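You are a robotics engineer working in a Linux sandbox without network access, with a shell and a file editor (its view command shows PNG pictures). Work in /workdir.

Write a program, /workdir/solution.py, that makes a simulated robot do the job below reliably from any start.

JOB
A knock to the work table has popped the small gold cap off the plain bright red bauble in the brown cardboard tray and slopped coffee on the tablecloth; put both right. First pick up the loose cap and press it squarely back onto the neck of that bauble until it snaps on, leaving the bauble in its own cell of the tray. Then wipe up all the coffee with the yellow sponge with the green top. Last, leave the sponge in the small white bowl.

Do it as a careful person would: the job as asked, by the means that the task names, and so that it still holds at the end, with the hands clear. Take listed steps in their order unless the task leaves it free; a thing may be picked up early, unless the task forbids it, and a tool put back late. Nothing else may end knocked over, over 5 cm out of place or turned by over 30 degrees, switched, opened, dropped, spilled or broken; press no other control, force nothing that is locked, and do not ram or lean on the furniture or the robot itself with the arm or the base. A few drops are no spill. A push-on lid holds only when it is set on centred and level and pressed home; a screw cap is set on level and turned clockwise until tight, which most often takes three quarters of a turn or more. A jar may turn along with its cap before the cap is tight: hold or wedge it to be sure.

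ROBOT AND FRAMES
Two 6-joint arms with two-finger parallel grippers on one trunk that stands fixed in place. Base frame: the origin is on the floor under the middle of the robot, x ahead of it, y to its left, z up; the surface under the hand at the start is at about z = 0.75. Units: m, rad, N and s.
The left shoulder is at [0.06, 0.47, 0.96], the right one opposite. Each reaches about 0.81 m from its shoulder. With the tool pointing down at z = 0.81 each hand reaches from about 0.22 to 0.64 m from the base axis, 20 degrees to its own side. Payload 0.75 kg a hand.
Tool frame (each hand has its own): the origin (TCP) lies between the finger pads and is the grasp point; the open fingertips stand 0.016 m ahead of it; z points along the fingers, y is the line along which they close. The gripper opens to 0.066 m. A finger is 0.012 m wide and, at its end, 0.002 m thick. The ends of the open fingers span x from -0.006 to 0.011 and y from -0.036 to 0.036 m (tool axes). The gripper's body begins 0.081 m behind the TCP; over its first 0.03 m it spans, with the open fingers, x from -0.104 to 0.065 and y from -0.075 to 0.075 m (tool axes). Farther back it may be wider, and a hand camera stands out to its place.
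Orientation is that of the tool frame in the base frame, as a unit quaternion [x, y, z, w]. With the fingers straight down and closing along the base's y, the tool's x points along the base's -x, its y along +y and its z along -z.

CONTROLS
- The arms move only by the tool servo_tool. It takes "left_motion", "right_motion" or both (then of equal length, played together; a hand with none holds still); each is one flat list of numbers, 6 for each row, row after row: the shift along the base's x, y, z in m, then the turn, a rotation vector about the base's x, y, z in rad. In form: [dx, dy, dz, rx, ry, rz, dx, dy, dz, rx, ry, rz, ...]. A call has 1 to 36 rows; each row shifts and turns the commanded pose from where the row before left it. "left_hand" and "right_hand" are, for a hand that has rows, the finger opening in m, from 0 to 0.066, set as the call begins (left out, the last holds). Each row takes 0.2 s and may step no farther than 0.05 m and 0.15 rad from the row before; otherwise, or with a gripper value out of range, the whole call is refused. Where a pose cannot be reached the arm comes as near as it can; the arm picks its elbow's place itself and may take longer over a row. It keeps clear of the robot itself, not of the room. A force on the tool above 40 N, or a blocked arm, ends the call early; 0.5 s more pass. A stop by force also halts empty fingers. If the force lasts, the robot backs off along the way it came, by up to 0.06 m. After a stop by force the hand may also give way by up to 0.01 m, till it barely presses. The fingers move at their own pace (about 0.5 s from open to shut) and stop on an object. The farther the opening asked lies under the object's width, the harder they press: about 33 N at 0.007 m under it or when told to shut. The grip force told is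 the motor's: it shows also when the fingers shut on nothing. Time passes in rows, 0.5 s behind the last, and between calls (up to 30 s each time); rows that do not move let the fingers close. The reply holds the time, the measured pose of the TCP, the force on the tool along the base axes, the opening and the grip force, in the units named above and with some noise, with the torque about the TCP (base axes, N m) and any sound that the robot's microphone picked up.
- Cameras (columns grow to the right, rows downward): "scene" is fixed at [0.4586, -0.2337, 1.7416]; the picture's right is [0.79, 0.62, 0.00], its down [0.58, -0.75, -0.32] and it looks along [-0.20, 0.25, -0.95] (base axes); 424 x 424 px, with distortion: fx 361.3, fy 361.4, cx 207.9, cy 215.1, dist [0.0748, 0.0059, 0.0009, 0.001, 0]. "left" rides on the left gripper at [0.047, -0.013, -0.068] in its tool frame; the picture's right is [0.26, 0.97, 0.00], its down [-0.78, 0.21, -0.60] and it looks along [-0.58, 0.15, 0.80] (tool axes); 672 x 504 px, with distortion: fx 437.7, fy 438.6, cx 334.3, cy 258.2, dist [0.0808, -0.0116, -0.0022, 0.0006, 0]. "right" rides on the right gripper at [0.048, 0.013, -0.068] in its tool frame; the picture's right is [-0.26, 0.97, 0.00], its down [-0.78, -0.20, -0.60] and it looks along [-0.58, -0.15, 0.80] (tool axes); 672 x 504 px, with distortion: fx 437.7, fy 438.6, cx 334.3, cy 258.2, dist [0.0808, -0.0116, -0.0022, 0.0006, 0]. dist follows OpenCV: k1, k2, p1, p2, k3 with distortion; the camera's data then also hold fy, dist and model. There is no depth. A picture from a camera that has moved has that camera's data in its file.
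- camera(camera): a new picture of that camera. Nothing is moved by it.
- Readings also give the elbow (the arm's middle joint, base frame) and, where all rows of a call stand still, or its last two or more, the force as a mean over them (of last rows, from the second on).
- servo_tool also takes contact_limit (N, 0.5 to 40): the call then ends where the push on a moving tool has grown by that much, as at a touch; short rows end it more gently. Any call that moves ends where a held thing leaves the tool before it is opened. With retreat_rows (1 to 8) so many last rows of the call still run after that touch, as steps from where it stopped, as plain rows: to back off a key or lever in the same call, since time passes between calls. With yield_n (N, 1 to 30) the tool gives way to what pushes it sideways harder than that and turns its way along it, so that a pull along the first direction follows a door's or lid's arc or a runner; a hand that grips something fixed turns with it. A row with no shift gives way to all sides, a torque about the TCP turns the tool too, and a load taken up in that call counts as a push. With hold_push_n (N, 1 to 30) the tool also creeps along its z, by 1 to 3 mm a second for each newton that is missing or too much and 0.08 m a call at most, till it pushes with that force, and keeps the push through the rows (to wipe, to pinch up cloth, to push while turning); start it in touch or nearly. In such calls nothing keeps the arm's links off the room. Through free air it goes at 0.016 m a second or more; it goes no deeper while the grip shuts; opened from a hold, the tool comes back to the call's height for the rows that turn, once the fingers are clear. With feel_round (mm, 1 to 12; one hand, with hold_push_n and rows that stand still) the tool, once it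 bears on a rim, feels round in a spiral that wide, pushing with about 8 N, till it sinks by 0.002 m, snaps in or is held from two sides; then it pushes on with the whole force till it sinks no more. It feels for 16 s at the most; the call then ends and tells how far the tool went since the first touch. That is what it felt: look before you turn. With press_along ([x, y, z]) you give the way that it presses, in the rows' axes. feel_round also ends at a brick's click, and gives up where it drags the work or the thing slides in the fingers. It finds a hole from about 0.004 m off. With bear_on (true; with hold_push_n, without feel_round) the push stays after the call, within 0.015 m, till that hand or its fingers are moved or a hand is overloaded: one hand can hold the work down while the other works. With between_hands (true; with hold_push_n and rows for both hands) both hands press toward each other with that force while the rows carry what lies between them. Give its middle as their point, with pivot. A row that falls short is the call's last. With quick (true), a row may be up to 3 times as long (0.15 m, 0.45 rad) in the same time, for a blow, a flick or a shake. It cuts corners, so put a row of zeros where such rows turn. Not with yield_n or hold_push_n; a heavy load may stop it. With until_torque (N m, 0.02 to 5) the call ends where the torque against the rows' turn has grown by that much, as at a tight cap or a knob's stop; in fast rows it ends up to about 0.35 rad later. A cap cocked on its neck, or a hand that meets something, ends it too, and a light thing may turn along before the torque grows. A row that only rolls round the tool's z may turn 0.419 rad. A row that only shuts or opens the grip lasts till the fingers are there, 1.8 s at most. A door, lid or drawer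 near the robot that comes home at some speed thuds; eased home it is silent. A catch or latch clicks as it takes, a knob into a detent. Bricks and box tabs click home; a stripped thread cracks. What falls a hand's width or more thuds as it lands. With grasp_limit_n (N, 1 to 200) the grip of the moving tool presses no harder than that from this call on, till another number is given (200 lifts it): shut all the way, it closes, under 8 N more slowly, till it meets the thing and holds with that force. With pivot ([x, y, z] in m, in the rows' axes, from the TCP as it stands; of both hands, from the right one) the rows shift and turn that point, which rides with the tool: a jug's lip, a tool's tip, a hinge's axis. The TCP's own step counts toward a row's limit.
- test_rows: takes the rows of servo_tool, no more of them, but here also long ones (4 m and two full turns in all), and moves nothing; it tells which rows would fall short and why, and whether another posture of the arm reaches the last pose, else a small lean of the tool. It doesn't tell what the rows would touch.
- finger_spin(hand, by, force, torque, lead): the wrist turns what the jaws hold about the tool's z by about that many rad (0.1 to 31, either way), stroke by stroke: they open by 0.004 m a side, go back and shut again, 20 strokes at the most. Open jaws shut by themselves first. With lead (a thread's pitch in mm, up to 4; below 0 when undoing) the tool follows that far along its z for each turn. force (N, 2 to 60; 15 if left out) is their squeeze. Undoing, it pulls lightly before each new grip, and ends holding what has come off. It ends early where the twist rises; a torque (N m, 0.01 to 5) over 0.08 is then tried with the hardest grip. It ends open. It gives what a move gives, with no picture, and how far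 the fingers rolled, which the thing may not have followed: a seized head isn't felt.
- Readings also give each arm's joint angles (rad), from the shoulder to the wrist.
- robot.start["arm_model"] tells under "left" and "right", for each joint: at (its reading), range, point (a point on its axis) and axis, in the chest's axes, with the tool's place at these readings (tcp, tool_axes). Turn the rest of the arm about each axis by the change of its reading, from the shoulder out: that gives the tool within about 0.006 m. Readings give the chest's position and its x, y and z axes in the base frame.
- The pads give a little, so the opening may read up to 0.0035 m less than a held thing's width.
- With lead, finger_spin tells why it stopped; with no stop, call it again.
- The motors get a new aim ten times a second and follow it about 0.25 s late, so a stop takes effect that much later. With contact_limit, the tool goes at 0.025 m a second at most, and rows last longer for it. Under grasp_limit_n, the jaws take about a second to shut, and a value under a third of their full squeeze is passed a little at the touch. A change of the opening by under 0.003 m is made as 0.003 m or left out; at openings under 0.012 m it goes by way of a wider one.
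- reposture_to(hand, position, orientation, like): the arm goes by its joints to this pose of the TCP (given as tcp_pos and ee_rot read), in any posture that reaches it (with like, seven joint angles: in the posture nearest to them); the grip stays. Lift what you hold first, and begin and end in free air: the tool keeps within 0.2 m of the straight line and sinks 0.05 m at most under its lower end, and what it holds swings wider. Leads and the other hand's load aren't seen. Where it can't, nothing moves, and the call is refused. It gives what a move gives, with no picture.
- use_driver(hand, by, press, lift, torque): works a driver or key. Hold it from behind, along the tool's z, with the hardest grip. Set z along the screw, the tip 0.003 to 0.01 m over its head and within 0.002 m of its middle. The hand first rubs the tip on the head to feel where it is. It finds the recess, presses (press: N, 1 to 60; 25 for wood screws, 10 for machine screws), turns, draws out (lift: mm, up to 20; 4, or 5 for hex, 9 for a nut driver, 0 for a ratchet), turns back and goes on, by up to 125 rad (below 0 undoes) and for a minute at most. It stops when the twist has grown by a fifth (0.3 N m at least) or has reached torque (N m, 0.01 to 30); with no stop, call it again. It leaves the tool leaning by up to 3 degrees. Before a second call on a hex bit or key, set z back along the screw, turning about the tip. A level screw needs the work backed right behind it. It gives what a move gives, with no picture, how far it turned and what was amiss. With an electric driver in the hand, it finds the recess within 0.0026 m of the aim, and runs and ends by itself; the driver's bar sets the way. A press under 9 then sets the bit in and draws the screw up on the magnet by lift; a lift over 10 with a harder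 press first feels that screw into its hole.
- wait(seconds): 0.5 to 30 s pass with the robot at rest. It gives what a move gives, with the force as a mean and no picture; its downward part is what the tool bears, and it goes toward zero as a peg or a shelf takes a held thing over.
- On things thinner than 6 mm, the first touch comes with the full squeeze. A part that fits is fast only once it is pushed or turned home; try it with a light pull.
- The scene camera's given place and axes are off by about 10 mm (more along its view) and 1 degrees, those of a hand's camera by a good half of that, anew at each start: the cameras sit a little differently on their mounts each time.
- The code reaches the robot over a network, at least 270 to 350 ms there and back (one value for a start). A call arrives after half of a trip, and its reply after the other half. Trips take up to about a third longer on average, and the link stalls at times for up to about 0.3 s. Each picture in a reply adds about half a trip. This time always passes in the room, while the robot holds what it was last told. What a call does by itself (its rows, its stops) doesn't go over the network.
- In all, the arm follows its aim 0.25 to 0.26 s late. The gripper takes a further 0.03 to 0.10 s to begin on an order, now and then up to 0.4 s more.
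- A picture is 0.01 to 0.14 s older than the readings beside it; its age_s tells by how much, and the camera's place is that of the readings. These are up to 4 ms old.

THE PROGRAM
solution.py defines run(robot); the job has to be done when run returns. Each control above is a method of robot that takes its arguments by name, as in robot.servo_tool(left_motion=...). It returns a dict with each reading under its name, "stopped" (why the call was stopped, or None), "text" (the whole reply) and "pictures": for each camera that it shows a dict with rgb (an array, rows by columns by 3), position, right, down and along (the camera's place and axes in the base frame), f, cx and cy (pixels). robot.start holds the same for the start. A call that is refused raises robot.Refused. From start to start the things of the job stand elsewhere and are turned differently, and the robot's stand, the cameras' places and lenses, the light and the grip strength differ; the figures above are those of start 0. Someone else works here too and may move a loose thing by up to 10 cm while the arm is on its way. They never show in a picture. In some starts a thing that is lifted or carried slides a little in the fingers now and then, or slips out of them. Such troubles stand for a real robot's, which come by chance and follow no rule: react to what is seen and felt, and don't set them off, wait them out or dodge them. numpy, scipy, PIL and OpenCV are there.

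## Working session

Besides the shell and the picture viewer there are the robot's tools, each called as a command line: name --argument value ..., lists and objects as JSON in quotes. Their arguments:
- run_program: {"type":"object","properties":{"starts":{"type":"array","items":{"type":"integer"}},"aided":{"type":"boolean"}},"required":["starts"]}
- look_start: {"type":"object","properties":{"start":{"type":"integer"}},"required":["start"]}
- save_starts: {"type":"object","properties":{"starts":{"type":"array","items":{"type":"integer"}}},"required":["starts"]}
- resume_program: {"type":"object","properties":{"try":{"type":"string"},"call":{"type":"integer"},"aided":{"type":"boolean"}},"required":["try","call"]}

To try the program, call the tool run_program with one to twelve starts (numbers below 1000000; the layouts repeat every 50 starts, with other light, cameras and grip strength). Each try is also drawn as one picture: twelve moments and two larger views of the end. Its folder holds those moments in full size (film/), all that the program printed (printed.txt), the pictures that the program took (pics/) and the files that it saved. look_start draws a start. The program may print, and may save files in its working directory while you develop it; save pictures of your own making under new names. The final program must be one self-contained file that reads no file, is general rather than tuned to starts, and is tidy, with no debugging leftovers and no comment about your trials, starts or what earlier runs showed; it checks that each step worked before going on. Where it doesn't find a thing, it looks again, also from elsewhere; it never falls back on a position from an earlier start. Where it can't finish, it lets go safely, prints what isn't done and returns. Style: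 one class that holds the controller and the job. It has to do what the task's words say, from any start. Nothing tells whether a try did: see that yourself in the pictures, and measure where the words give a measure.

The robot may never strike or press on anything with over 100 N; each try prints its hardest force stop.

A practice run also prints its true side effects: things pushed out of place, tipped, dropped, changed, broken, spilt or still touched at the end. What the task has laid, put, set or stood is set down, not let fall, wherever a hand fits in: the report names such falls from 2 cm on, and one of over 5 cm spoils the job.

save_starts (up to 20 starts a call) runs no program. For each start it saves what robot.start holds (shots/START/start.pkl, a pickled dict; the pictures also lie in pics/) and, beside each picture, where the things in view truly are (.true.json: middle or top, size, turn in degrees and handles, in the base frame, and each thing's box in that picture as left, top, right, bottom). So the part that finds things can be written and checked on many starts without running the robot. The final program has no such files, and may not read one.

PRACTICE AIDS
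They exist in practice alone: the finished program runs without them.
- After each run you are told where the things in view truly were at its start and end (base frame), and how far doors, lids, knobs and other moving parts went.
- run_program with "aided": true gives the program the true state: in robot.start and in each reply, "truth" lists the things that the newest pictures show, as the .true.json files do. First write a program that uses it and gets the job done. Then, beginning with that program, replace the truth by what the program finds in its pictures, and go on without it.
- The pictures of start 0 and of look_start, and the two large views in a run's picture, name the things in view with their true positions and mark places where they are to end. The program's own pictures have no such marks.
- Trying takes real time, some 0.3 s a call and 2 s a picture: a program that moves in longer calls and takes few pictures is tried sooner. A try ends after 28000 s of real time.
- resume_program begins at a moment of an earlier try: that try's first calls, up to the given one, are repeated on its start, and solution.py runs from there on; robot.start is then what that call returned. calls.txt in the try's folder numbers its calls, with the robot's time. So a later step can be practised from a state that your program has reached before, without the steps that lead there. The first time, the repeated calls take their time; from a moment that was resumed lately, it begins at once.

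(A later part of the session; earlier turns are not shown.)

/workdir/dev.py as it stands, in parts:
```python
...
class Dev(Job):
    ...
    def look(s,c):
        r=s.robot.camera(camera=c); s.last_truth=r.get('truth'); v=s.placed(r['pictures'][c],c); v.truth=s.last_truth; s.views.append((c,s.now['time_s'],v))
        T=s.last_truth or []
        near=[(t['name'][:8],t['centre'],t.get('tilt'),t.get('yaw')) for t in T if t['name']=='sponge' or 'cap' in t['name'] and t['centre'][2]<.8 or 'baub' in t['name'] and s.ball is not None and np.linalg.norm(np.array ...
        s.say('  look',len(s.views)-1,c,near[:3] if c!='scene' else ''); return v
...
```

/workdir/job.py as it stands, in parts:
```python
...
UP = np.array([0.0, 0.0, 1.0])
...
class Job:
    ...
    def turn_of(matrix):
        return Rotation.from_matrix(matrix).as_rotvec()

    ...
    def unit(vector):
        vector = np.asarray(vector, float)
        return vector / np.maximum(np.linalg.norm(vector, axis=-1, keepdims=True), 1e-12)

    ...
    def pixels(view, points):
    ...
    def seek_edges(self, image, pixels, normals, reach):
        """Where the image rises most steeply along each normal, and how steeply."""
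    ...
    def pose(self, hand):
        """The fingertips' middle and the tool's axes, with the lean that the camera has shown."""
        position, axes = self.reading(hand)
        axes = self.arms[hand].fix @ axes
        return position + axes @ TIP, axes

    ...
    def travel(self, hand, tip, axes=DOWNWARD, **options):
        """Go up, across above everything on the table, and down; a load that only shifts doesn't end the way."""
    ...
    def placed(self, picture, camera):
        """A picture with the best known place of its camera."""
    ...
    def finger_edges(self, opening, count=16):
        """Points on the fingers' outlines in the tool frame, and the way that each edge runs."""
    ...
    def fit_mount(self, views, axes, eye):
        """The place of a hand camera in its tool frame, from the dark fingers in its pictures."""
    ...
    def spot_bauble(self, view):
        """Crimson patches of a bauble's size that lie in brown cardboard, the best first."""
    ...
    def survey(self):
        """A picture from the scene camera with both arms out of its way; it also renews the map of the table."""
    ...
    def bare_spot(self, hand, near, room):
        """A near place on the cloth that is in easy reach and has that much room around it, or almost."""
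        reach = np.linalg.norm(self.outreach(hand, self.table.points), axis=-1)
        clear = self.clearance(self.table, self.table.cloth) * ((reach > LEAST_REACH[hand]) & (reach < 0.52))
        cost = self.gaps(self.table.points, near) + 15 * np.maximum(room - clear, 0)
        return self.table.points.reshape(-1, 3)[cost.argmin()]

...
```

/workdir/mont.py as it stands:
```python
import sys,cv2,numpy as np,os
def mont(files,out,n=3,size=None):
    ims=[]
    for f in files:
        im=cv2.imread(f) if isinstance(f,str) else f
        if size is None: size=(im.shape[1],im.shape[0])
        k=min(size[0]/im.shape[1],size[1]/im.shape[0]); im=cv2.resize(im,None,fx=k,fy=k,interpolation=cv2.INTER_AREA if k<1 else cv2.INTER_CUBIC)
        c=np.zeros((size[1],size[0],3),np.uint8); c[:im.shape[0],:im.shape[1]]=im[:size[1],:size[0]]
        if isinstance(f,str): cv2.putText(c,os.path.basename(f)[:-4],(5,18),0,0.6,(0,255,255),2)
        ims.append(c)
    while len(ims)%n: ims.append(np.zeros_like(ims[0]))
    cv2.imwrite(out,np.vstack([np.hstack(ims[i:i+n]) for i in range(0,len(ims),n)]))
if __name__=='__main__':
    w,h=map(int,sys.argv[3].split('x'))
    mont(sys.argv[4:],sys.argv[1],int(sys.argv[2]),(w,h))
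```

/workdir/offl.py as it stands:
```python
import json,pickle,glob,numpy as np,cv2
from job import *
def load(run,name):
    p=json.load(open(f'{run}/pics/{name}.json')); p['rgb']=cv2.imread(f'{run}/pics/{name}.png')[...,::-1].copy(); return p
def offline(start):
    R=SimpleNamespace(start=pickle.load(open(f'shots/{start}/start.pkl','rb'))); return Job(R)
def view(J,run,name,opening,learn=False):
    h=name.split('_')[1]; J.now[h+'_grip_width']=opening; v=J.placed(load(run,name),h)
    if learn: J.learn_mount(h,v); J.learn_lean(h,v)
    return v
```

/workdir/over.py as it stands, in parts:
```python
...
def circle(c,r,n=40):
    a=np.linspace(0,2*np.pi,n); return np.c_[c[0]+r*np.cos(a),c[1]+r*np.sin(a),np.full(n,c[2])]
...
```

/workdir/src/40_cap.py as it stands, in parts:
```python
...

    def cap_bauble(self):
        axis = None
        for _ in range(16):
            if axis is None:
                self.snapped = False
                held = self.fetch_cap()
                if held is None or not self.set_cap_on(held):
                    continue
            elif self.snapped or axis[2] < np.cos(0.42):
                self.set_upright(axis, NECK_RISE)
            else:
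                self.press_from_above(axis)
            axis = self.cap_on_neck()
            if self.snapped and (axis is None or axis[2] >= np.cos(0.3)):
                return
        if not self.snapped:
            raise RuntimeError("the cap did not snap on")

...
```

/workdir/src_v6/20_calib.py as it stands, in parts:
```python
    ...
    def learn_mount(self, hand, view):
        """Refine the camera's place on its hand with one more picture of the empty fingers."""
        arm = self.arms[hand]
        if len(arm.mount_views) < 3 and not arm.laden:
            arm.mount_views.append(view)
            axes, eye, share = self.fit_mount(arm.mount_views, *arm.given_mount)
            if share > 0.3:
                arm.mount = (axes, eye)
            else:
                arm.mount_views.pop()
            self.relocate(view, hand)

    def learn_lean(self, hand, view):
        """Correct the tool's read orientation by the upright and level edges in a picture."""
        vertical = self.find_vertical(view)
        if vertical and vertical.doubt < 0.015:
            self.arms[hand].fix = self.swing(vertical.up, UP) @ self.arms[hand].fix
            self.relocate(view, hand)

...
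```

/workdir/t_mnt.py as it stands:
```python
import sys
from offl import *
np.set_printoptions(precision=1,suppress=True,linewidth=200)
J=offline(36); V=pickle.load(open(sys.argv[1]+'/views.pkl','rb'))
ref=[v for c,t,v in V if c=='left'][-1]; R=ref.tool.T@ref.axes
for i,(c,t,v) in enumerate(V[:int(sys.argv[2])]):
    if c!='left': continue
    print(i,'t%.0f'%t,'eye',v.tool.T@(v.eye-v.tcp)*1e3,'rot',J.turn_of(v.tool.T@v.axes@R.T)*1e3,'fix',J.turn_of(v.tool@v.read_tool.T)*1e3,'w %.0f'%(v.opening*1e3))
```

View /workdir/tmp/a.png

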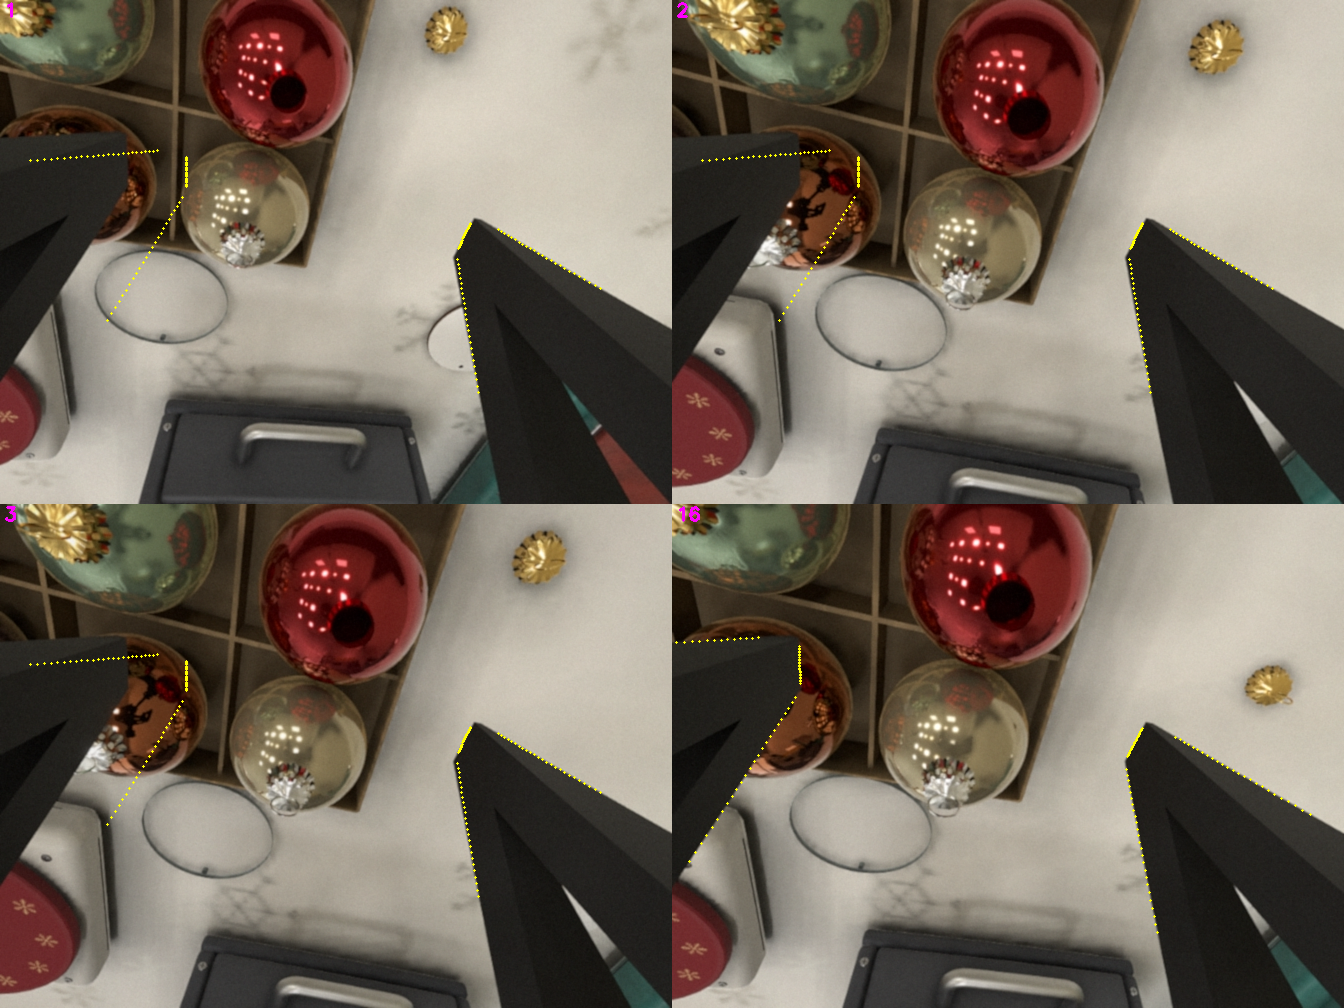

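```bash
cd /workdir && cat > t_mnt2.py <<'E'
import sys,os
from offl import *
from multiprocessing import Pool
np.set_printoptions(precision=2,suppress=True,linewidth=200)
def shares(J,v,axes,eye):
    cam=SimpleNamespace(lens=v.lens,dist=v.dist,axes=axes,eye=eye)
    P,W=J.finger_edges(v.opening); s=J.pixels(cam,P); n=J.unit(J.pixels(cam,P+1e-4*W)-s)[:,::-1]*[-1,1]
    q,steep=J.seek_edges(gaussian_filter(v.rgb.mean(2),.7),s,n,2)
    ok=(steep>8)&(np.abs(np.sum((q-s)*n,1))<.7)
    return ok.reshape(2,-1).mean(1)
def one(d):
    J=offline(0); out=[]
    for h in('left','right'):
        p=json.load(open(f'{d}/pics/000_{h}.json'))
        J2=offline(0); given=J2.arms[h].given_mount
        names=sorted(os.path.basename(f)[:-4] for f in glob.glob(f'{d}/pics/*_{h}.png'))[1:]
        if h=='left':
            sc=sorted(os.path.basename(f)[:3] for f in glob.glob(f'{d}/pics/*_scene.png'))[2]
            use=[names[0],next(n for n in names if n[:3]>sc)]
        else: use=[names[0],names[1]]
        F=[]
        for n in use:
            J.now[h+'_grip_width']=.066; v=J.placed(load(d,n),h); a,e,s=J.fit_mount([v],*given); F.append((a,e,s,shares(J,v,a,e)))
        (a,e,s,sh),(a2,e2,s2,sh2)=F
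        out.append(f"{h[0]} off {np.linalg.norm(e-e2)*1e3:4.1f}mm {np.linalg.norm(J.turn_of(a@a2.T))*1e3:3.0f}mr rot {np.linalg.norm(J.turn_of(a@given[0].T))*1e3:3.0f} {sh} | {sh2}")
    return d[-3:]+'  '+'   '.join(out)
with Pool(2) as p: print('\n'.join(p.map(one,sorted(glob.glob('runs/089_*')+glob.glob('runs/090_*')))))
E
time python3 t_mnt2.py
```

```text
370  l off  0.5mm   5mr rot   9 [0.27 0.98] | [1.  0.9]   r off  0.1mm   1mr rot   8 [0.83 1.  ] | [0.75 0.98]
371  l off  6.1mm  27mr rot  20 [0.29 0.81] | [1.   0.58]   r off  0.1mm   1mr rot   7 [1.   0.96] | [0.94 0.88]
372  l off  2.2mm  21mr rot  16 [0.33 0.98] | [1.   0.75]   r off  0.1mm   1mr rot   9 [0.38 0.81] | [0.94 0.75]
373  l off  0.9mm   8mr rot  21 [0.38 1.  ] | [1.   0.65]   r off  0.3mm   3mr rot  10 [0.85 1.  ] | [1.   0.81]
374  l off  0.3mm   3mr rot  14 [0.56 1.  ] | [1.   0.92]   r off  0.0mm   0mr rot   8 [0.85 1.  ] | [1. 1.]
375  l off  0.1mm   1mr rot   9 [0.58 1.  ] | [0.96 0.83]   r off  0.2mm   2mr rot   8 [0.73 1.  ] | [0.67 0.98]
376  l off  0.2mm   2mr rot  12 [0.4  0.98] | [1.   0.67]   r off  0.2mm   2mr rot  13 [0.9  0.88] | [0.96 0.98]
377  l off  0.2mm   2mr rot  15 [0.6  0.98] | [1.   0.79]   r off  0.1mm   1mr rot   9 [0.83 0.96] | [0.83 1.  ]
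378  l off  0.3mm   2mr rot   9 [0.62 1.  ] | [1.   0.92]   r off  0.1mm   1mr rot  10 [0.9  0.96] | [1. 1.]
379  l off  0.2mm   2mr rot  16 [0.38 1.  ] | [1.   0.81]   r off  0.2mm   2mr rot  13 [0.6  0.88] | [1.   0.98]
380  l off  0.1mm   1mr rot   8 [0.58 1.  ] | [1.   0.88]   r off  0.2mm   2mr rot   4 [0.85 0.83] | [0.94 0.85]
381  l off  0.2mm   1mr rot   5 [0.48 1.  ] | [1.   0.77]   r off  0.1mm   1mr rot  18 [0.92 0.88] | [0.96 0.96]
382  l off  0.4mm   4mr rot   6 [0.44 0.98] | [1.   0.77]   r off  0.3mm   3mr rot   9 [0.88 0.96] | [0.94 0.94]
383  l off  0.1mm   1mr rot  15 [0.5 1. ] | [1.   0.73]   r off  0.0mm   0mr rot   8 [0.75 0.9 ] | [0.9  0.81]
384  l off  2.7mm  26mr rot  39 [0.25 1.  ] | [0.98 0.56]   r off  0.1mm   1mr rot   9 [0.52 1.  ] | [0.94 0.96]
385  l off  0.2mm   2mr rot  14 [0.31 1.  ] | [0.98 0.96]   r off  0.1mm   1mr rot  11 [0.83 0.94] | [0.98 0.79]
386  l off  1.4mm  16mr rot  24 [0.29 1.  ] | [0.83 0.67]   r off  0.1mm   1mr rot  16 [0.71 1.  ] | [0.88 0.88]
387  l off  0.3mm   3mr rot  14 [0.69 1.  ] | [1.  0.9]   r off  0.2mm   2mr rot   9 [0.62 0.83] | [0.98 0.85]
388  l off  0.2mm   3mr rot   9 [0.27 0.96] | [1.   0.29]   r off  0.0mm   0mr rot  12 [0.81 0.94] | [0.98 0.83]
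389  l off  0.3mm   3mr rot   6 [0.6 1. ] | [1.   0.83]   r off  0.1mm   1mr rot  10 [0.9  0.94] | [0.6  0.92]
390  l off  1.3mm  12mr rot  12 [0.19 1.  ] | [1.   0.71]   r off  0.2mm   2mr rot  12 [0.75 1.  ] | [0.52 1.  ]
391  l off  0.3mm   3mr rot   8 [0.56 1.  ] | [1.  0.9]   r off  0.1mm   1mr rot  16 [0.9  0.94] | [0.98 0.98]
392  l off  0.4mm   4mr rot   7 [0.42 1.  ] | [1.   0.88]   r off  0.0mm   1mr rot  14 [0.73 1.  ] | [0.83 1.  ]
393  l off  0.2mm   2mr rot  10 [0.58 0.92] | [1.   0.79]   r off  0.1mm   1mr rot   4 [0.83 0.98] | [1.   0.94]
real	0m12.002s
user	0m16.348s
sys	0m2.039s
```

```bash
cd /workdir && python3 - <<'E'
p='src/20_calib.py'; s=open(p).read()
s=s.replace('''            if share > 0.3:
                arm.mount = (axes, eye)''','''            if share > 0.3 and np.linalg.norm(self.turn_of(axes @ arm.given_mount[0].T)) < 0.035:
                arm.mount = (axes, eye)''')
s=s.replace('''    def learn_lean(self, hand, view):''','''    def calibrate(self, hand):
        """Learn the camera's place on a hand close above the bare cloth, where both dark fingers stand out."""
        self.travel(hand, self.bare_spot(hand, self.pose(hand)[0], 0.1) + 0.08 * UP)
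        self.learn_mount(hand, self.look(hand))

    def learn_lean(self, hand, view):''')
open(p,'w').write(s)
p='src/40_cap.py'; s=open(p).read()
s=s.replace('''    def cap_bauble(self):
        axis = None
''','''    def cap_bauble(self):
        self.ball = next((patch.centre for patch in self.spot_bauble(self.survey())), None)
        self.calibrate("left")
        axis = None
''')
open(p,'w').write(s)
E
diff -r src_v6 src | grep '^[<>]'; cat > devx_cap.py <<'E'
def drive(J,robot):
    J.cap_bauble(); print('snapped',J.snapped)
E
cat devbase.py devall.py devx_cap.py > dev.py; ./build.sh dev.py
```

```text
<             if share > 0.3:
>             if share > 0.3 and np.linalg.norm(self.turn_of(axes @ arm.given_mount[0].T)) < 0.035:
> 
>     def calibrate(self, hand):
>         """Learn the camera's place on a hand close above the bare cloth, where both dark fingers stand out."""
>         self.travel(hand, self.bare_spot(hand, self.pose(hand)[0], 0.1) + 0.08 * UP)
>         self.learn_mount(hand, self.look(hand))
>         self.ball = next((patch.centre for patch in self.spot_bauble(self.survey())), None)
>         self.calibrate("left")
<             elif axis[2] < np.cos(0.3):
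>             elif self.snapped or axis[2] < np.cos(0.42):
<         """Take a leaning bauble by its cap or its neck, that far from its middle, and turn it about the middle."""
>         """Take a leaning bauble by its cap or its neck, that far from its middle, and turn it about the middle.
> 
>         The hand then eases off in stages, for a sudden release can flick a loose cap away.
>         """
<         self.grip(hand, 0.026)
>             self.press(hand, NOWHERE)
>             self.grip(hand, self.grip(hand, 0, 3) + 0.003)
>         self.grip(hand, 0.026, 15)
```

run_program --starts '[371,372,384,386,390,393]' --aided true

```text
start 371: the program ran to its end; ended at 413 s after 210 calls; force stops 0; side effects: sponge was laid on the spill, not wiped over it; picture: runs/098_start371/film.png
truly, at the start (base frame, m): plain bauble middle [0.324, 0.278, 0.786], turned -90.0 degrees; sponge middle [0.253, -0.23, 0.766]; weighing bowl middle [0.395, -0.259, 0.774], turned -15.0 degrees; bauble cap middle [0.396, 0.206, 0.823], turned -90.0 degrees; bauble cap middle [0.396, 0.134, 0.823], turned -90.0 degrees; bauble cap middle [0.324, 0.206, 0.823], turned -90.0 degrees; bauble cap middle [0.324, 0.134, 0.823], turned -90.0 degrees; bauble cap middle [0.396, 0.278, 0.823], turned -90.0 degrees; plain bauble middle [0.396, 0.206, 0.786], turned -90.0 degrees; plain bauble middle [0.396, 0.134, 0.786], turned -90.0 degrees; plain bauble middle [0.324, 0.206, 0.786], turned -90.0 degrees; bauble cap middle [0.324, 0.062, 0.823], turned -90.0 degrees; plain bauble middle [0.324, 0.134, 0.786], turned -90.0 degrees; plain bauble middle [0.396, 0.278, 0.786], turned -90.0 degrees; engraver switch middle [0.584, 0.287, 0.95], slid to 0.0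 (shut 0.0, open 0.014); bauble tray middle [0.36, 0.17, 0.764], turned -90.0 degrees
truly, at the end (base frame, m): plain bauble middle [0.326, 0.279, 0.786], turned -92.0 degrees; sponge middle [0.253, -0.23, 0.766]; weighing bowl middle [0.395, -0.259, 0.774], turned -15.0 degrees; bauble cap middle [0.324, 0.28, 0.823], turned -92.0 degrees; bauble cap middle [0.396, 0.278, 0.823], turned -90.0 degrees; bauble cap middle [0.324, 0.206, 0.823], turned -90.0 degrees; bauble cap middle [0.396, 0.206, 0.823], turned -90.0 degrees; plain bauble middle [0.396, 0.278, 0.786], turned -90.0 degrees; plain bauble middle [0.324, 0.206, 0.786], turned -90.0 degrees; plain bauble middle [0.396, 0.206, 0.786], turned -90.0 degrees; bauble cap middle [0.324, 0.134, 0.823], turned -90.0 degrees; bauble tray middle [0.36, 0.17, 0.764], turned -90.0 degrees; bauble cap middle [0.396, 0.134, 0.823], turned -90.0 degrees; plain bauble middle [0.324, 0.134, 0.786], turned -90.0 degrees; plain bauble middle [0.396, 0.134, 0.786], turned -90.0 degrees; clear acrylic blank middle [0.495, 0.235, 0.751], turned -90.0 degrees
truly, parts that move: engraver switch slides from 0 (shut) to 14 (open) mm: 0 at the start, 0 to 0 on the way, 0 at the end; kitchen scale tare button slides from 0 (shut) to 2 (open) mm: -0 at the start, -0 to -0 on the way, -0 at the end; heat press switch slides from 0 (shut) to 14 (open) mm: 0 at the start, 0 to 0 on the way, 0 at the end; cash box lid turns from 0 (shut) to 105 (open) degrees: -0 at the start, -0 to -0 on the way, -0 at the end; engraver drawer slides from 0 (shut) to 155 (open) mm: 0 at the start, 0 to 0 on the way, 0 at the end; turntable switch slides from 0 (shut) to 14 (open) mm: 0 at the start, 0 to 0 on the way, 0 at the end
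snapped True

start 372: the program ran to its end; ended at 121 s after 55 calls; force stops 0; side effects: sponge was laid on the spill, not wiped over it; picture: runs/098_start372/film.png
truly, at the start (base frame, m): plain bauble middle [0.374, 0.278, 0.786], turned -90.0 degrees; sponge middle [0.269, -0.203, 0.766]; weighing bowl middle [0.445, -0.252, 0.774], turned -180.0 degrees; bauble cap middle [0.374, 0.134, 0.823], turned -90.0 degrees; bauble cap middle [0.374, 0.206, 0.823], turned -90.0 degrees; kitchen scale tare button middle [0.539, -0.155, 0.769], slid to -0.0 (shut 0.0, open 0.002); bauble cap middle [0.374, 0.062, 0.823], turned -90.0 degrees; bauble cap middle [0.446, 0.134, 0.823], turned -90.0 degrees; bauble cap middle [0.446, 0.206, 0.823], turned -90.0 degrees; plain bauble middle [0.374, 0.134, 0.786], turned -90.0 degrees; plain bauble middle [0.374, 0.206, 0.786], turned -90.0 degrees; plain bauble middle [0.374, 0.062, 0.786], turned -90.0 degrees; bauble cap middle [0.446, 0.278, 0.823], turned -90.0 degrees; plain bauble middle [0.446, 0.134, 0.786], turned -90.0 degrees; plain bauble middle [0.446, 0.206, 0.786], turned -90.0 degrees; transfer sheet middle [0.57, -0.28, 0.751], its own corners [[0.525, -0.235, 0.75], [0.525, -0.325, 0.75], [0.615, -0.325, 0.75], [0.615, -0.235, 0.75]], 100% lying open
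truly, at the end (base frame, m): plain bauble middle [0.369, 0.281, 0.786], turned -91.0 degrees; sponge middle [0.269, -0.203, 0.766]; weighing bowl middle [0.445, -0.252, 0.774], turned -180.0 degrees; bauble cap middle [0.376, 0.28, 0.823], turned -71.0 degrees; bauble cap middle [0.446, 0.278, 0.823], turned -90.0 degrees; bauble cap middle [0.374, 0.206, 0.823], turned -90.0 degrees; plain bauble middle [0.446, 0.278, 0.786], turned -90.0 degrees; bauble cap middle [0.446, 0.206, 0.823], turned -90.0 degrees; plain bauble middle [0.374, 0.206, 0.786], turned -90.0 degrees; plain bauble middle [0.446, 0.206, 0.786], turned -90.0 degrees; bauble cap middle [0.374, 0.134, 0.823], turned -90.0 degrees; bauble tray middle [0.41, 0.17, 0.764], turned -90.0 degrees; bauble cap middle [0.446, 0.134, 0.823], turned -90.0 degrees; plain bauble middle [0.374, 0.134, 0.786], turned -90.0 degrees; plain bauble middle [0.446, 0.134, 0.786], turned -90.0 degrees; clear acrylic blank middle [0.545, 0.235, 0.751], turned -90.0 degrees
truly, parts that move: kitchen scale tare button slides from 0 (shut) to 2 (open) mm: -0 at the start, -0 to -0 on the way, -0 at the end; turntable switch slides from 0 (shut) to 14 (open) mm: 0 at the start, 0 to 0 on the way, 0 at the end; heat press switch slides from 0 (shut) to 14 (open) mm: 0 at the start, 0 to 0 on the way, 0 at the end
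snapped True

start 384: the program ran to its end; ended at 102 s after 46 calls; force stops 0; side effects: sponge was laid on the spill, not wiped over it; picture: runs/098_start384/film.png
truly, at the start (base frame, m): plain bauble middle [0.374, 0.278, 0.786], turned -90.0 degrees; sponge middle [0.284, -0.365, 0.766]; weighing bowl middle [0.459, -0.317, 0.774], turned -86.0 degrees; bauble cap middle [0.374, 0.134, 0.823], turned -90.0 degrees; bauble cap middle [0.374, 0.062, 0.823], turned -90.0 degrees; bauble cap middle [0.374, 0.206, 0.823], turned -90.0 degrees; bauble cap middle [0.446, 0.134, 0.823], turned -90.0 degrees; plain bauble middle [0.374, 0.134, 0.786], turned -90.0 degrees; plain bauble middle [0.374, 0.062, 0.786], turned -90.0 degrees; bauble cap middle [0.446, 0.206, 0.823], turned -90.0 degrees; plain bauble middle [0.374, 0.206, 0.786], turned -90.0 degrees; plain bauble middle [0.446, 0.134, 0.786], turned -90.0 degrees; plain bauble middle [0.446, 0.206, 0.786], turned -90.0 degrees; bauble tray middle [0.41, 0.17, 0.764], turned -90.0 degrees; bauble cap middle [0.29, 0.02, 0.759], turned -90.0 degrees; bauble cap middle [0.446, 0.278, 0.823], turned -90.0 degrees
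truly, at the end (base frame, m): plain bauble middle [0.373, 0.278, 0.786], turned -90.0 degrees; sponge middle [0.284, -0.365, 0.766]; weighing bowl middle [0.459, -0.317, 0.774], turned -86.0 degrees; bauble cap middle [0.373, 0.278, 0.823], turned -70.0 degrees; bauble cap middle [0.374, 0.206, 0.823], turned -90.0 degrees; bauble cap middle [0.446, 0.278, 0.823], turned -90.0 degrees; plain bauble middle [0.374, 0.206, 0.786], turned -90.0 degrees; bauble cap middle [0.446, 0.206, 0.823], turned -90.0 degrees; plain bauble middle [0.446, 0.278, 0.786], turned -90.0 degrees; plain bauble middle [0.446, 0.206, 0.786], turned -90.0 degrees; bauble cap middle [0.374, 0.134, 0.823], turned -90.0 degrees; bauble tray middle [0.41, 0.17, 0.764], turned -90.0 degrees; plain bauble middle [0.374, 0.134, 0.786], turned -90.0 degrees; bauble cap middle [0.446, 0.134, 0.823], turned -90.0 degrees; plain bauble middle [0.446, 0.134, 0.786], turned -90.0 degrees; clear acrylic blank middle [0.545, 0.235, 0.751], turned -90.0 degrees
truly, parts that move: kitchen scale tare button slides from 0 (shut) to 2 (open) mm: -0 at the start, -0 to -0 on the way, -0 at the end; engraver switch slides from 0 (shut) to 14 (open) mm: 0 at the start, 0 to 0 on the way, 0 at the end; heat press switch slides from 0 (shut) to 14 (open) mm: 0 at the start, 0 to 0 on the way, 0 at the end; turntable switch slides from 0 (shut) to 14 (open) mm: 0 at the start, 0 to 0 on the way, 0 at the end
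snapped True

start 386: the program ran to its end; ended at 156 s after 74 calls; force stops 0; side effects: sponge was laid on the spill, not wiped over it; picture: runs/098_start386/film.png
truly, at the start (base frame, m): plain bauble middle [0.324, 0.278, 0.786], turned -90.0 degrees; sponge middle [0.254, -0.352, 0.766]; weighing bowl middle [0.393, -0.268, 0.774], turned -142.0 degrees; bauble cap middle [0.324, 0.134, 0.823], turned -90.0 degrees; bauble cap middle [0.324, 0.206, 0.823], turned -90.0 degrees; bauble cap middle [0.396, 0.134, 0.823], turned -90.0 degrees; bauble cap middle [0.324, 0.062, 0.823], turned -90.0 degrees; bauble cap middle [0.396, 0.206, 0.823], turned -90.0 degrees; plain bauble middle [0.324, 0.134, 0.786], turned -90.0 degrees; plain bauble middle [0.324, 0.206, 0.786], turned -90.0 degrees; plain bauble middle [0.396, 0.134, 0.786], turned -90.0 degrees; plain bauble middle [0.324, 0.062, 0.786], turned -90.0 degrees; bauble cap middle [0.396, 0.278, 0.823], turned -90.0 degrees; plain bauble middle [0.396, 0.206, 0.786], turned -90.0 degrees; bauble tray middle [0.36, 0.17, 0.764], turned -90.0 degrees; plain bauble middle [0.396, 0.278, 0.786], turned -90.0 degrees
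truly, at the end (base frame, m): plain bauble middle [0.33, 0.282, 0.786], turned -82.0 degrees; sponge middle [0.254, -0.352, 0.766]; weighing bowl middle [0.393, -0.268, 0.774], turned -142.0 degrees; bauble cap middle [0.32, 0.285, 0.822], turned -62.0 degrees; bauble cap middle [0.325, 0.206, 0.823], turned -90.0 degrees; bauble cap middle [0.397, 0.278, 0.823], turned -90.0 degrees; plain bauble middle [0.325, 0.206, 0.786], turned -90.0 degrees; plain bauble middle [0.397, 0.278, 0.786], turned -90.0 degrees; bauble cap middle [0.397, 0.206, 0.823], turned -90.0 degrees; plain bauble middle [0.397, 0.206, 0.786], turned -90.0 degrees; bauble cap middle [0.325, 0.134, 0.823], turned -90.0 degrees; bauble tray middle [0.361, 0.17, 0.764], turned -90.0 degrees; plain bauble middle [0.325, 0.134, 0.786], turned -90.0 degrees; bauble cap middle [0.397, 0.134, 0.823], turned -90.0 degrees; plain bauble middle [0.397, 0.134, 0.786], turned -90.0 degrees; bauble cap middle [0.324, 0.062, 0.823], turned -90.0 degrees
truly, parts that move: kitchen scale tare button slides from 0 (shut) to 2 (open) mm: -0 at the start, -0 to -0 on the way, -0 at the end; engraver switch slides from 0 (shut) to 14 (open) mm: 0 at the start, 0 to 0 on the way, 0 at the end; cash box lid turns from 0 (shut) to 105 (open) degrees: -0 at the start, -0 to -0 on the way, -0 at the end; heat press lid turns from 0 (shut) to 65 (open) degrees: 65 at the start, 65 to 65 on the way, 65 at the end; heat press switch slides from 0 (shut) to 14 (open) mm: 0 at the start, 0 to 0 on the way, 0 at the end; turntable switch slides from 0 (shut) to 14 (open) mm: 0 at the start, 0 to 0 on the way, 0 at the end
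snapped True

start 390: the program ran to its end; ended at 118 s after 53 calls; force stops 0; side effects: sponge was laid on the spill, not wiped over it; picture: runs/098_start390/film.png
truly, at the start (base frame, m): plain bauble middle [0.324, 0.328, 0.786], turned -90.0 degrees; sponge middle [0.329, -0.324, 0.766]; weighing bowl middle [0.367, -0.184, 0.774], turned -122.0 degrees; bauble cap middle [0.324, 0.184, 0.823], turned -90.0 degrees; bauble cap middle [0.396, 0.184, 0.823], turned -90.0 degrees; bauble cap middle [0.324, 0.256, 0.823], turned -90.0 degrees; bauble cap middle [0.396, 0.256, 0.823], turned -90.0 degrees; bauble cap middle [0.324, 0.112, 0.823], turned -90.0 degrees; bauble cap middle [0.396, 0.328, 0.823], turned -90.0 degrees; plain bauble middle [0.324, 0.184, 0.786], turned -90.0 degrees; plain bauble middle [0.396, 0.184, 0.786], turned -90.0 degrees; plain bauble middle [0.324, 0.256, 0.786], turned -90.0 degrees; plain bauble middle [0.396, 0.256, 0.786], turned -90.0 degrees; plain bauble middle [0.324, 0.112, 0.786], turned -90.0 degrees; bauble tray middle [0.36, 0.22, 0.764], turned -90.0 degrees; plain bauble middle [0.396, 0.328, 0.786], turned -90.0 degrees
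truly, at the end (base frame, m): plain bauble middle [0.323, 0.329, 0.786], turned -90.0 degrees; sponge middle [0.329, -0.324, 0.766]; weighing bowl middle [0.367, -0.184, 0.774], turned -122.0 degrees; bauble cap middle [0.322, 0.329, 0.823], turned -89.0 degrees; bauble cap middle [0.324, 0.256, 0.823], turned -90.0 degrees; bauble cap middle [0.396, 0.328, 0.823], turned -90.0 degrees; plain bauble middle [0.324, 0.256, 0.786], turned -90.0 degrees; plain bauble middle [0.396, 0.328, 0.786], turned -90.0 degrees; plain bauble middle [0.396, 0.256, 0.786], turned -90.0 degrees; bauble cap middle [0.324, 0.184, 0.823], turned -90.0 degrees; bauble tray middle [0.36, 0.22, 0.764], turned -90.0 degrees; bauble cap middle [0.396, 0.184, 0.823], turned -90.0 degrees; plain bauble middle [0.324, 0.184, 0.786], turned -90.0 degrees; plain bauble middle [0.396, 0.184, 0.786], turned -90.0 degrees; clear acrylic blank middle [0.495, 0.285, 0.751], turned -90.0 degrees; bauble cap middle [0.324, 0.112, 0.823], turned -90.0 degrees
truly, parts that move: kitchen scale tare button slides from 0 (shut) to 2 (open) mm: -0 at the start, -0 to -0 on the way, -0 at the end; engraver switch slides from 0 (shut) to 14 (open) mm: 0 at the start, 0 to 0 on the way, 0 at the end; cash box key turns from 0 (shut) to 90 (open) degrees: 0 at the start, 0 to 0 on the way, 0 at the end; turntable plate turns from 0 (shut) to 360 (open) degrees: 0 at the start, 0 to 0 on the way, 0 at the end; engraver drawer slides from 0 (shut) to 155 (open) mm: 0 at the start, 0 to 0 on the way, 0 at the end; turntable switch slides from 0 (shut) to 14 (open) mm: 0 at the start, 0 to 0 on the way, 0 at the end
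snapped True

start 393: the program ran to its end; ended at 101 s after 44 calls; force stops 0; side effects: sponge was laid on the spill, not wiped over it; picture: runs/098_start393/film.png
truly, at the start (base frame, m): plain bauble middle [0.424, 0.328, 0.786], turned -90.0 degrees; sponge middle [0.375, -0.331, 0.766]; weighing bowl middle [0.496, -0.267, 0.774], turned 90.0 degrees; bauble cap middle [0.424, 0.112, 0.823], turned -90.0 degrees; bauble cap middle [0.424, 0.184, 0.823], turned -90.0 degrees; bauble cap middle [0.424, 0.256, 0.823], turned -90.0 degrees; plain bauble middle [0.424, 0.112, 0.786], turned -90.0 degrees; plain bauble middle [0.424, 0.184, 0.786], turned -90.0 degrees; bauble cap middle [0.496, 0.184, 0.823], turned -90.0 degrees; bauble cap middle [0.34, 0.07, 0.759], turned -90.0 degrees; plain bauble middle [0.424, 0.256, 0.786], turned -90.0 degrees; bauble cap middle [0.496, 0.256, 0.823], turned -90.0 degrees; plain bauble middle [0.496, 0.184, 0.786], turned -90.0 degrees; bauble tray middle [0.46, 0.22, 0.764], turned -90.0 degrees; plain bauble middle [0.496, 0.256, 0.786], turned -90.0 degrees; bauble cap middle [0.496, 0.328, 0.823], turned -90.0 degrees
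truly, at the end (base frame, m): plain bauble middle [0.423, 0.328, 0.786], turned -90.0 degrees; sponge middle [0.375, -0.331, 0.766]; weighing bowl middle [0.496, -0.267, 0.774], turned 90.0 degrees; bauble cap middle [0.422, 0.329, 0.823], turned -90.0 degrees; bauble cap middle [0.496, 0.328, 0.823], turned -90.0 degrees; bauble cap middle [0.424, 0.256, 0.823], turned -90.0 degrees; bauble cap middle [0.496, 0.256, 0.823], turned -90.0 degrees; plain bauble middle [0.496, 0.328, 0.786], turned -90.0 degrees; plain bauble middle [0.424, 0.256, 0.786], turned -90.0 degrees; plain bauble middle [0.496, 0.256, 0.786], turned -90.0 degrees; bauble cap middle [0.424, 0.184, 0.823], turned -90.0 degrees; bauble tray middle [0.46, 0.22, 0.764], turned -90.0 degrees; bauble cap middle [0.496, 0.184, 0.823], turned -90.0 degrees; plain bauble middle [0.424, 0.184, 0.786], turned -90.0 degrees; plain bauble middle [0.496, 0.184, 0.786], turned -90.0 degrees; clear acrylic blank middle [0.595, 0.285, 0.751], turned -90.0 degrees
truly, parts that move: kitchen scale tare button slides from 0 (shut) to 2 (open) mm: -0 at the start, -0 to -0 on the way, -0 at the end; heat press switch slides from 0 (shut) to 14 (open) mm: 0 at the start, 0 to 0 on the way, 0 at the end; turntable switch slides from 0 (shut) to 14 (open) mm: 0 at the start, 0 to 0 on the way, 0 at the end
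snapped True
```

```bash
cd /workdir && cp final_v6.py solution.py; for s in 371 372 384 386 390 393; do echo == $s; python3 t_mnt.py runs/098_start$s 3 | cut -c1-110; done; for s in 371 372 386; do echo == $s; grep "set_upright\|TOUCH\|!!\|cap_on_neck\|> set_down\|press_from\|sits_as_before False" runs/098_start$s/log.txt | cut -c1-110; done
python3 - <<'E'
import pickle,cv2,numpy as np,glob
from mont import mont
from offl import *
J=offline(36); ims=[]
for d in sorted(glob.glob('runs/098_*')):
    v=pickle.load(open(d+'/views.pkl','rb'))[1][2]; im=v.rgb[...,::-1].copy()
    for p in J.pixels(v,v.tcp+J.finger_edges(v.opening)[0]@v.tool.T): cv2.circle(im,tuple(np.int32(p+.5).tolist()),2,(0,255,255),-1)
    cv2.putText(im,d[-3:],(4,26),0,.9,(255,0,255),2); ims.append(cv2.resize(im,(448,336),interpolation=cv2.INTER_AREA))
mont(ims,'tmp/a.png',3,(448,336))
E
```

```text
== 371
1 t15 eye [ 50.7 -18.8 -77.8] rot [-0.6 -0.3 -0.2] fix [0. 0. 0.] w 66
2 t22 eye [ 50.7 -18.8 -77.8] rot [-0.6 -0.1 -0.3] fix [13.5 17.7  0. ] w 66
== 372
1 t15 eye [ 41.6 -10.6 -61.7] rot [-2.7  1.5 -1.9] fix [0. 0. 0.] w 66
2 t22 eye [ 41.6 -10.6 -61.7] rot [-2.4  1.9 -1.7] fix [-22.3 -29.8   0. ] w 66
== 384
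1 t15 eye [ 56.9 -12.7 -69.6] rot [-1.2 -0.9 -0.5] fix [0. 0. 0.] w 66
2 t22 eye [ 56.9 -12.8 -69.6] rot [-1.6 -0.6 -1. ] fix [26.2 -5.6  0. ] w 66
== 386
1 t15 eye [ 45.8  -6.  -58.9] rot [-2.8  0.7 -2.4] fix [0. 0. 0.] w 66
2 t21 eye [ 45.8  -6.1 -58.9] rot [-3.1  0.4 -2.7] fix [60.5 -3.9 -0. ] w 66
== 390
1 t16 eye [ 58.   -9.6 -89.6] rot [-25.   20.3  12.3] fix [0. 0. 0.] w 66
2 t23 eye [ 52.8 -11.7 -72.6] rot [-2.1  0.8 -2.6] fix [-42.9  15.8  -0. ] w 66
== 393
1 t15 eye [ 44.2 -16.7 -60.5] rot [-2.2  1.  -1.4] fix [0. 0. 0.] w 66
2 t22 eye [ 44.2 -16.7 -60.5] rot [-2.1  0.9 -1.5] fix [-15.3  43.2  -0. ] w 66
== 371
t94 TOUCH False off [ 0.5 -1.3 -0.5] aim [-1.4  0.2 35. ] held [-0.3 -0.   0.8] F [-4.1  4.  12.9]
t104 TOUCH False off [ 0.9 -0.7 -1.1] aim [-1.3  0.2 35. ] held [-0.5 -0.   0.8] F [-2.2  2.3 11.3]
t122 TOUCH False off [ 0.3 -0.6 -0.9] aim [-0.1 -0.1 35. ] held [-0.5 -0.   0.8] F [ 0.8  0.2 10.8]
t135 TOUCH False off [-0.6 -0.2 -1.2] aim [-0.5  0.2 35. ] held [-0.5 -0.   0.8] F [-5.5  3.1  7.9]
t139 sits_as_before False
t139 > set_down (left [225.1 274.6 784.5])
t221 TOUCH False off [ 0.5 -1.  -0.3] aim [-0.2 -0.1 35. ] held [-1.6 -0.   1. ] F [-7.7  4.9 10.1]
t248 TOUCH False off [ 0.4 -0.9  0.2] aim [ 0.8 -0.1 34.9] held [-1.6 -0.   1. ] F [-3.   0.4 10.9]
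t260 TOUCH False off [-0.   0.3 -0.6] aim [ 0.8 -0.6 34.9] held [-1.5  0.   1. ] F [-0.3 -0.7 10.3]
t274 TOUCH False off [-0.8  0.8 -0.4] aim [ 2.3  0.  34.9] held [-1.5  0.   1. ] F [-2.8  0.4 12.4]
t301 TOUCH False off [-0.1 -0.5 -0.5] aim [-0.2 -0.3 34.9] held [-1.5  0.   1. ] F [-5.6  4.9  9.1]
t317 TOUCH False off [-0.3  0.5 -0.4] aim [ 1.9  0.6 34.9] held [-1.8  0.   1. ] F [-8.7  5.4 10. ]
t336 TOUCH False off [-0.8  0.4 -1.7] aim [ 0.3 -1.2 34.9] held [-1.8  0.   1. ] F [-8.2  6.  13.9]
t358 TOUCH True off [-0.7  2.1 -4.8] aim [ 1.6 -1.1 34.9] held [-2.2  0.   1. ] F [-2.9  2.7  8. ]
t373 cap_on_neck [-64.   18.  997.8]
t373 > press_from_above ([-64.   18.  997.8])
t399 !! heard: snap
t412 cap_on_neck [-52.   28.  998.3]
== 372
t100 TOUCH True off [-0.1  0.9 -2.7] aim [-1.   0.4 35. ] held [0.4 0.  1.2] F [-4.4  1.2  9.9]
t102 !! heard: snap
t120 cap_on_neck [186.9   0.  982.4]
== 386
t81 TOUCH False off [-0.4 -0.1 -0.9] aim [-1.3  0.3 35. ] held [-0.5  0.   1.8] F [-3.7  1.2 11.5]
t100 TOUCH True off [-1.6  0.7 -5.1] aim [-1.3 -0.  35. ] held [-0.6  0.   1.8] F [-1.  -0.4  5.4]
t104 !! heard: snap
t119 cap_on_neck [-310.8   11.8  950.4]
t119 > set_upright ([-310.8   11.8  950.4] 0.035)
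t155 cap_on_neck [-252.9   90.9  963.2]
```

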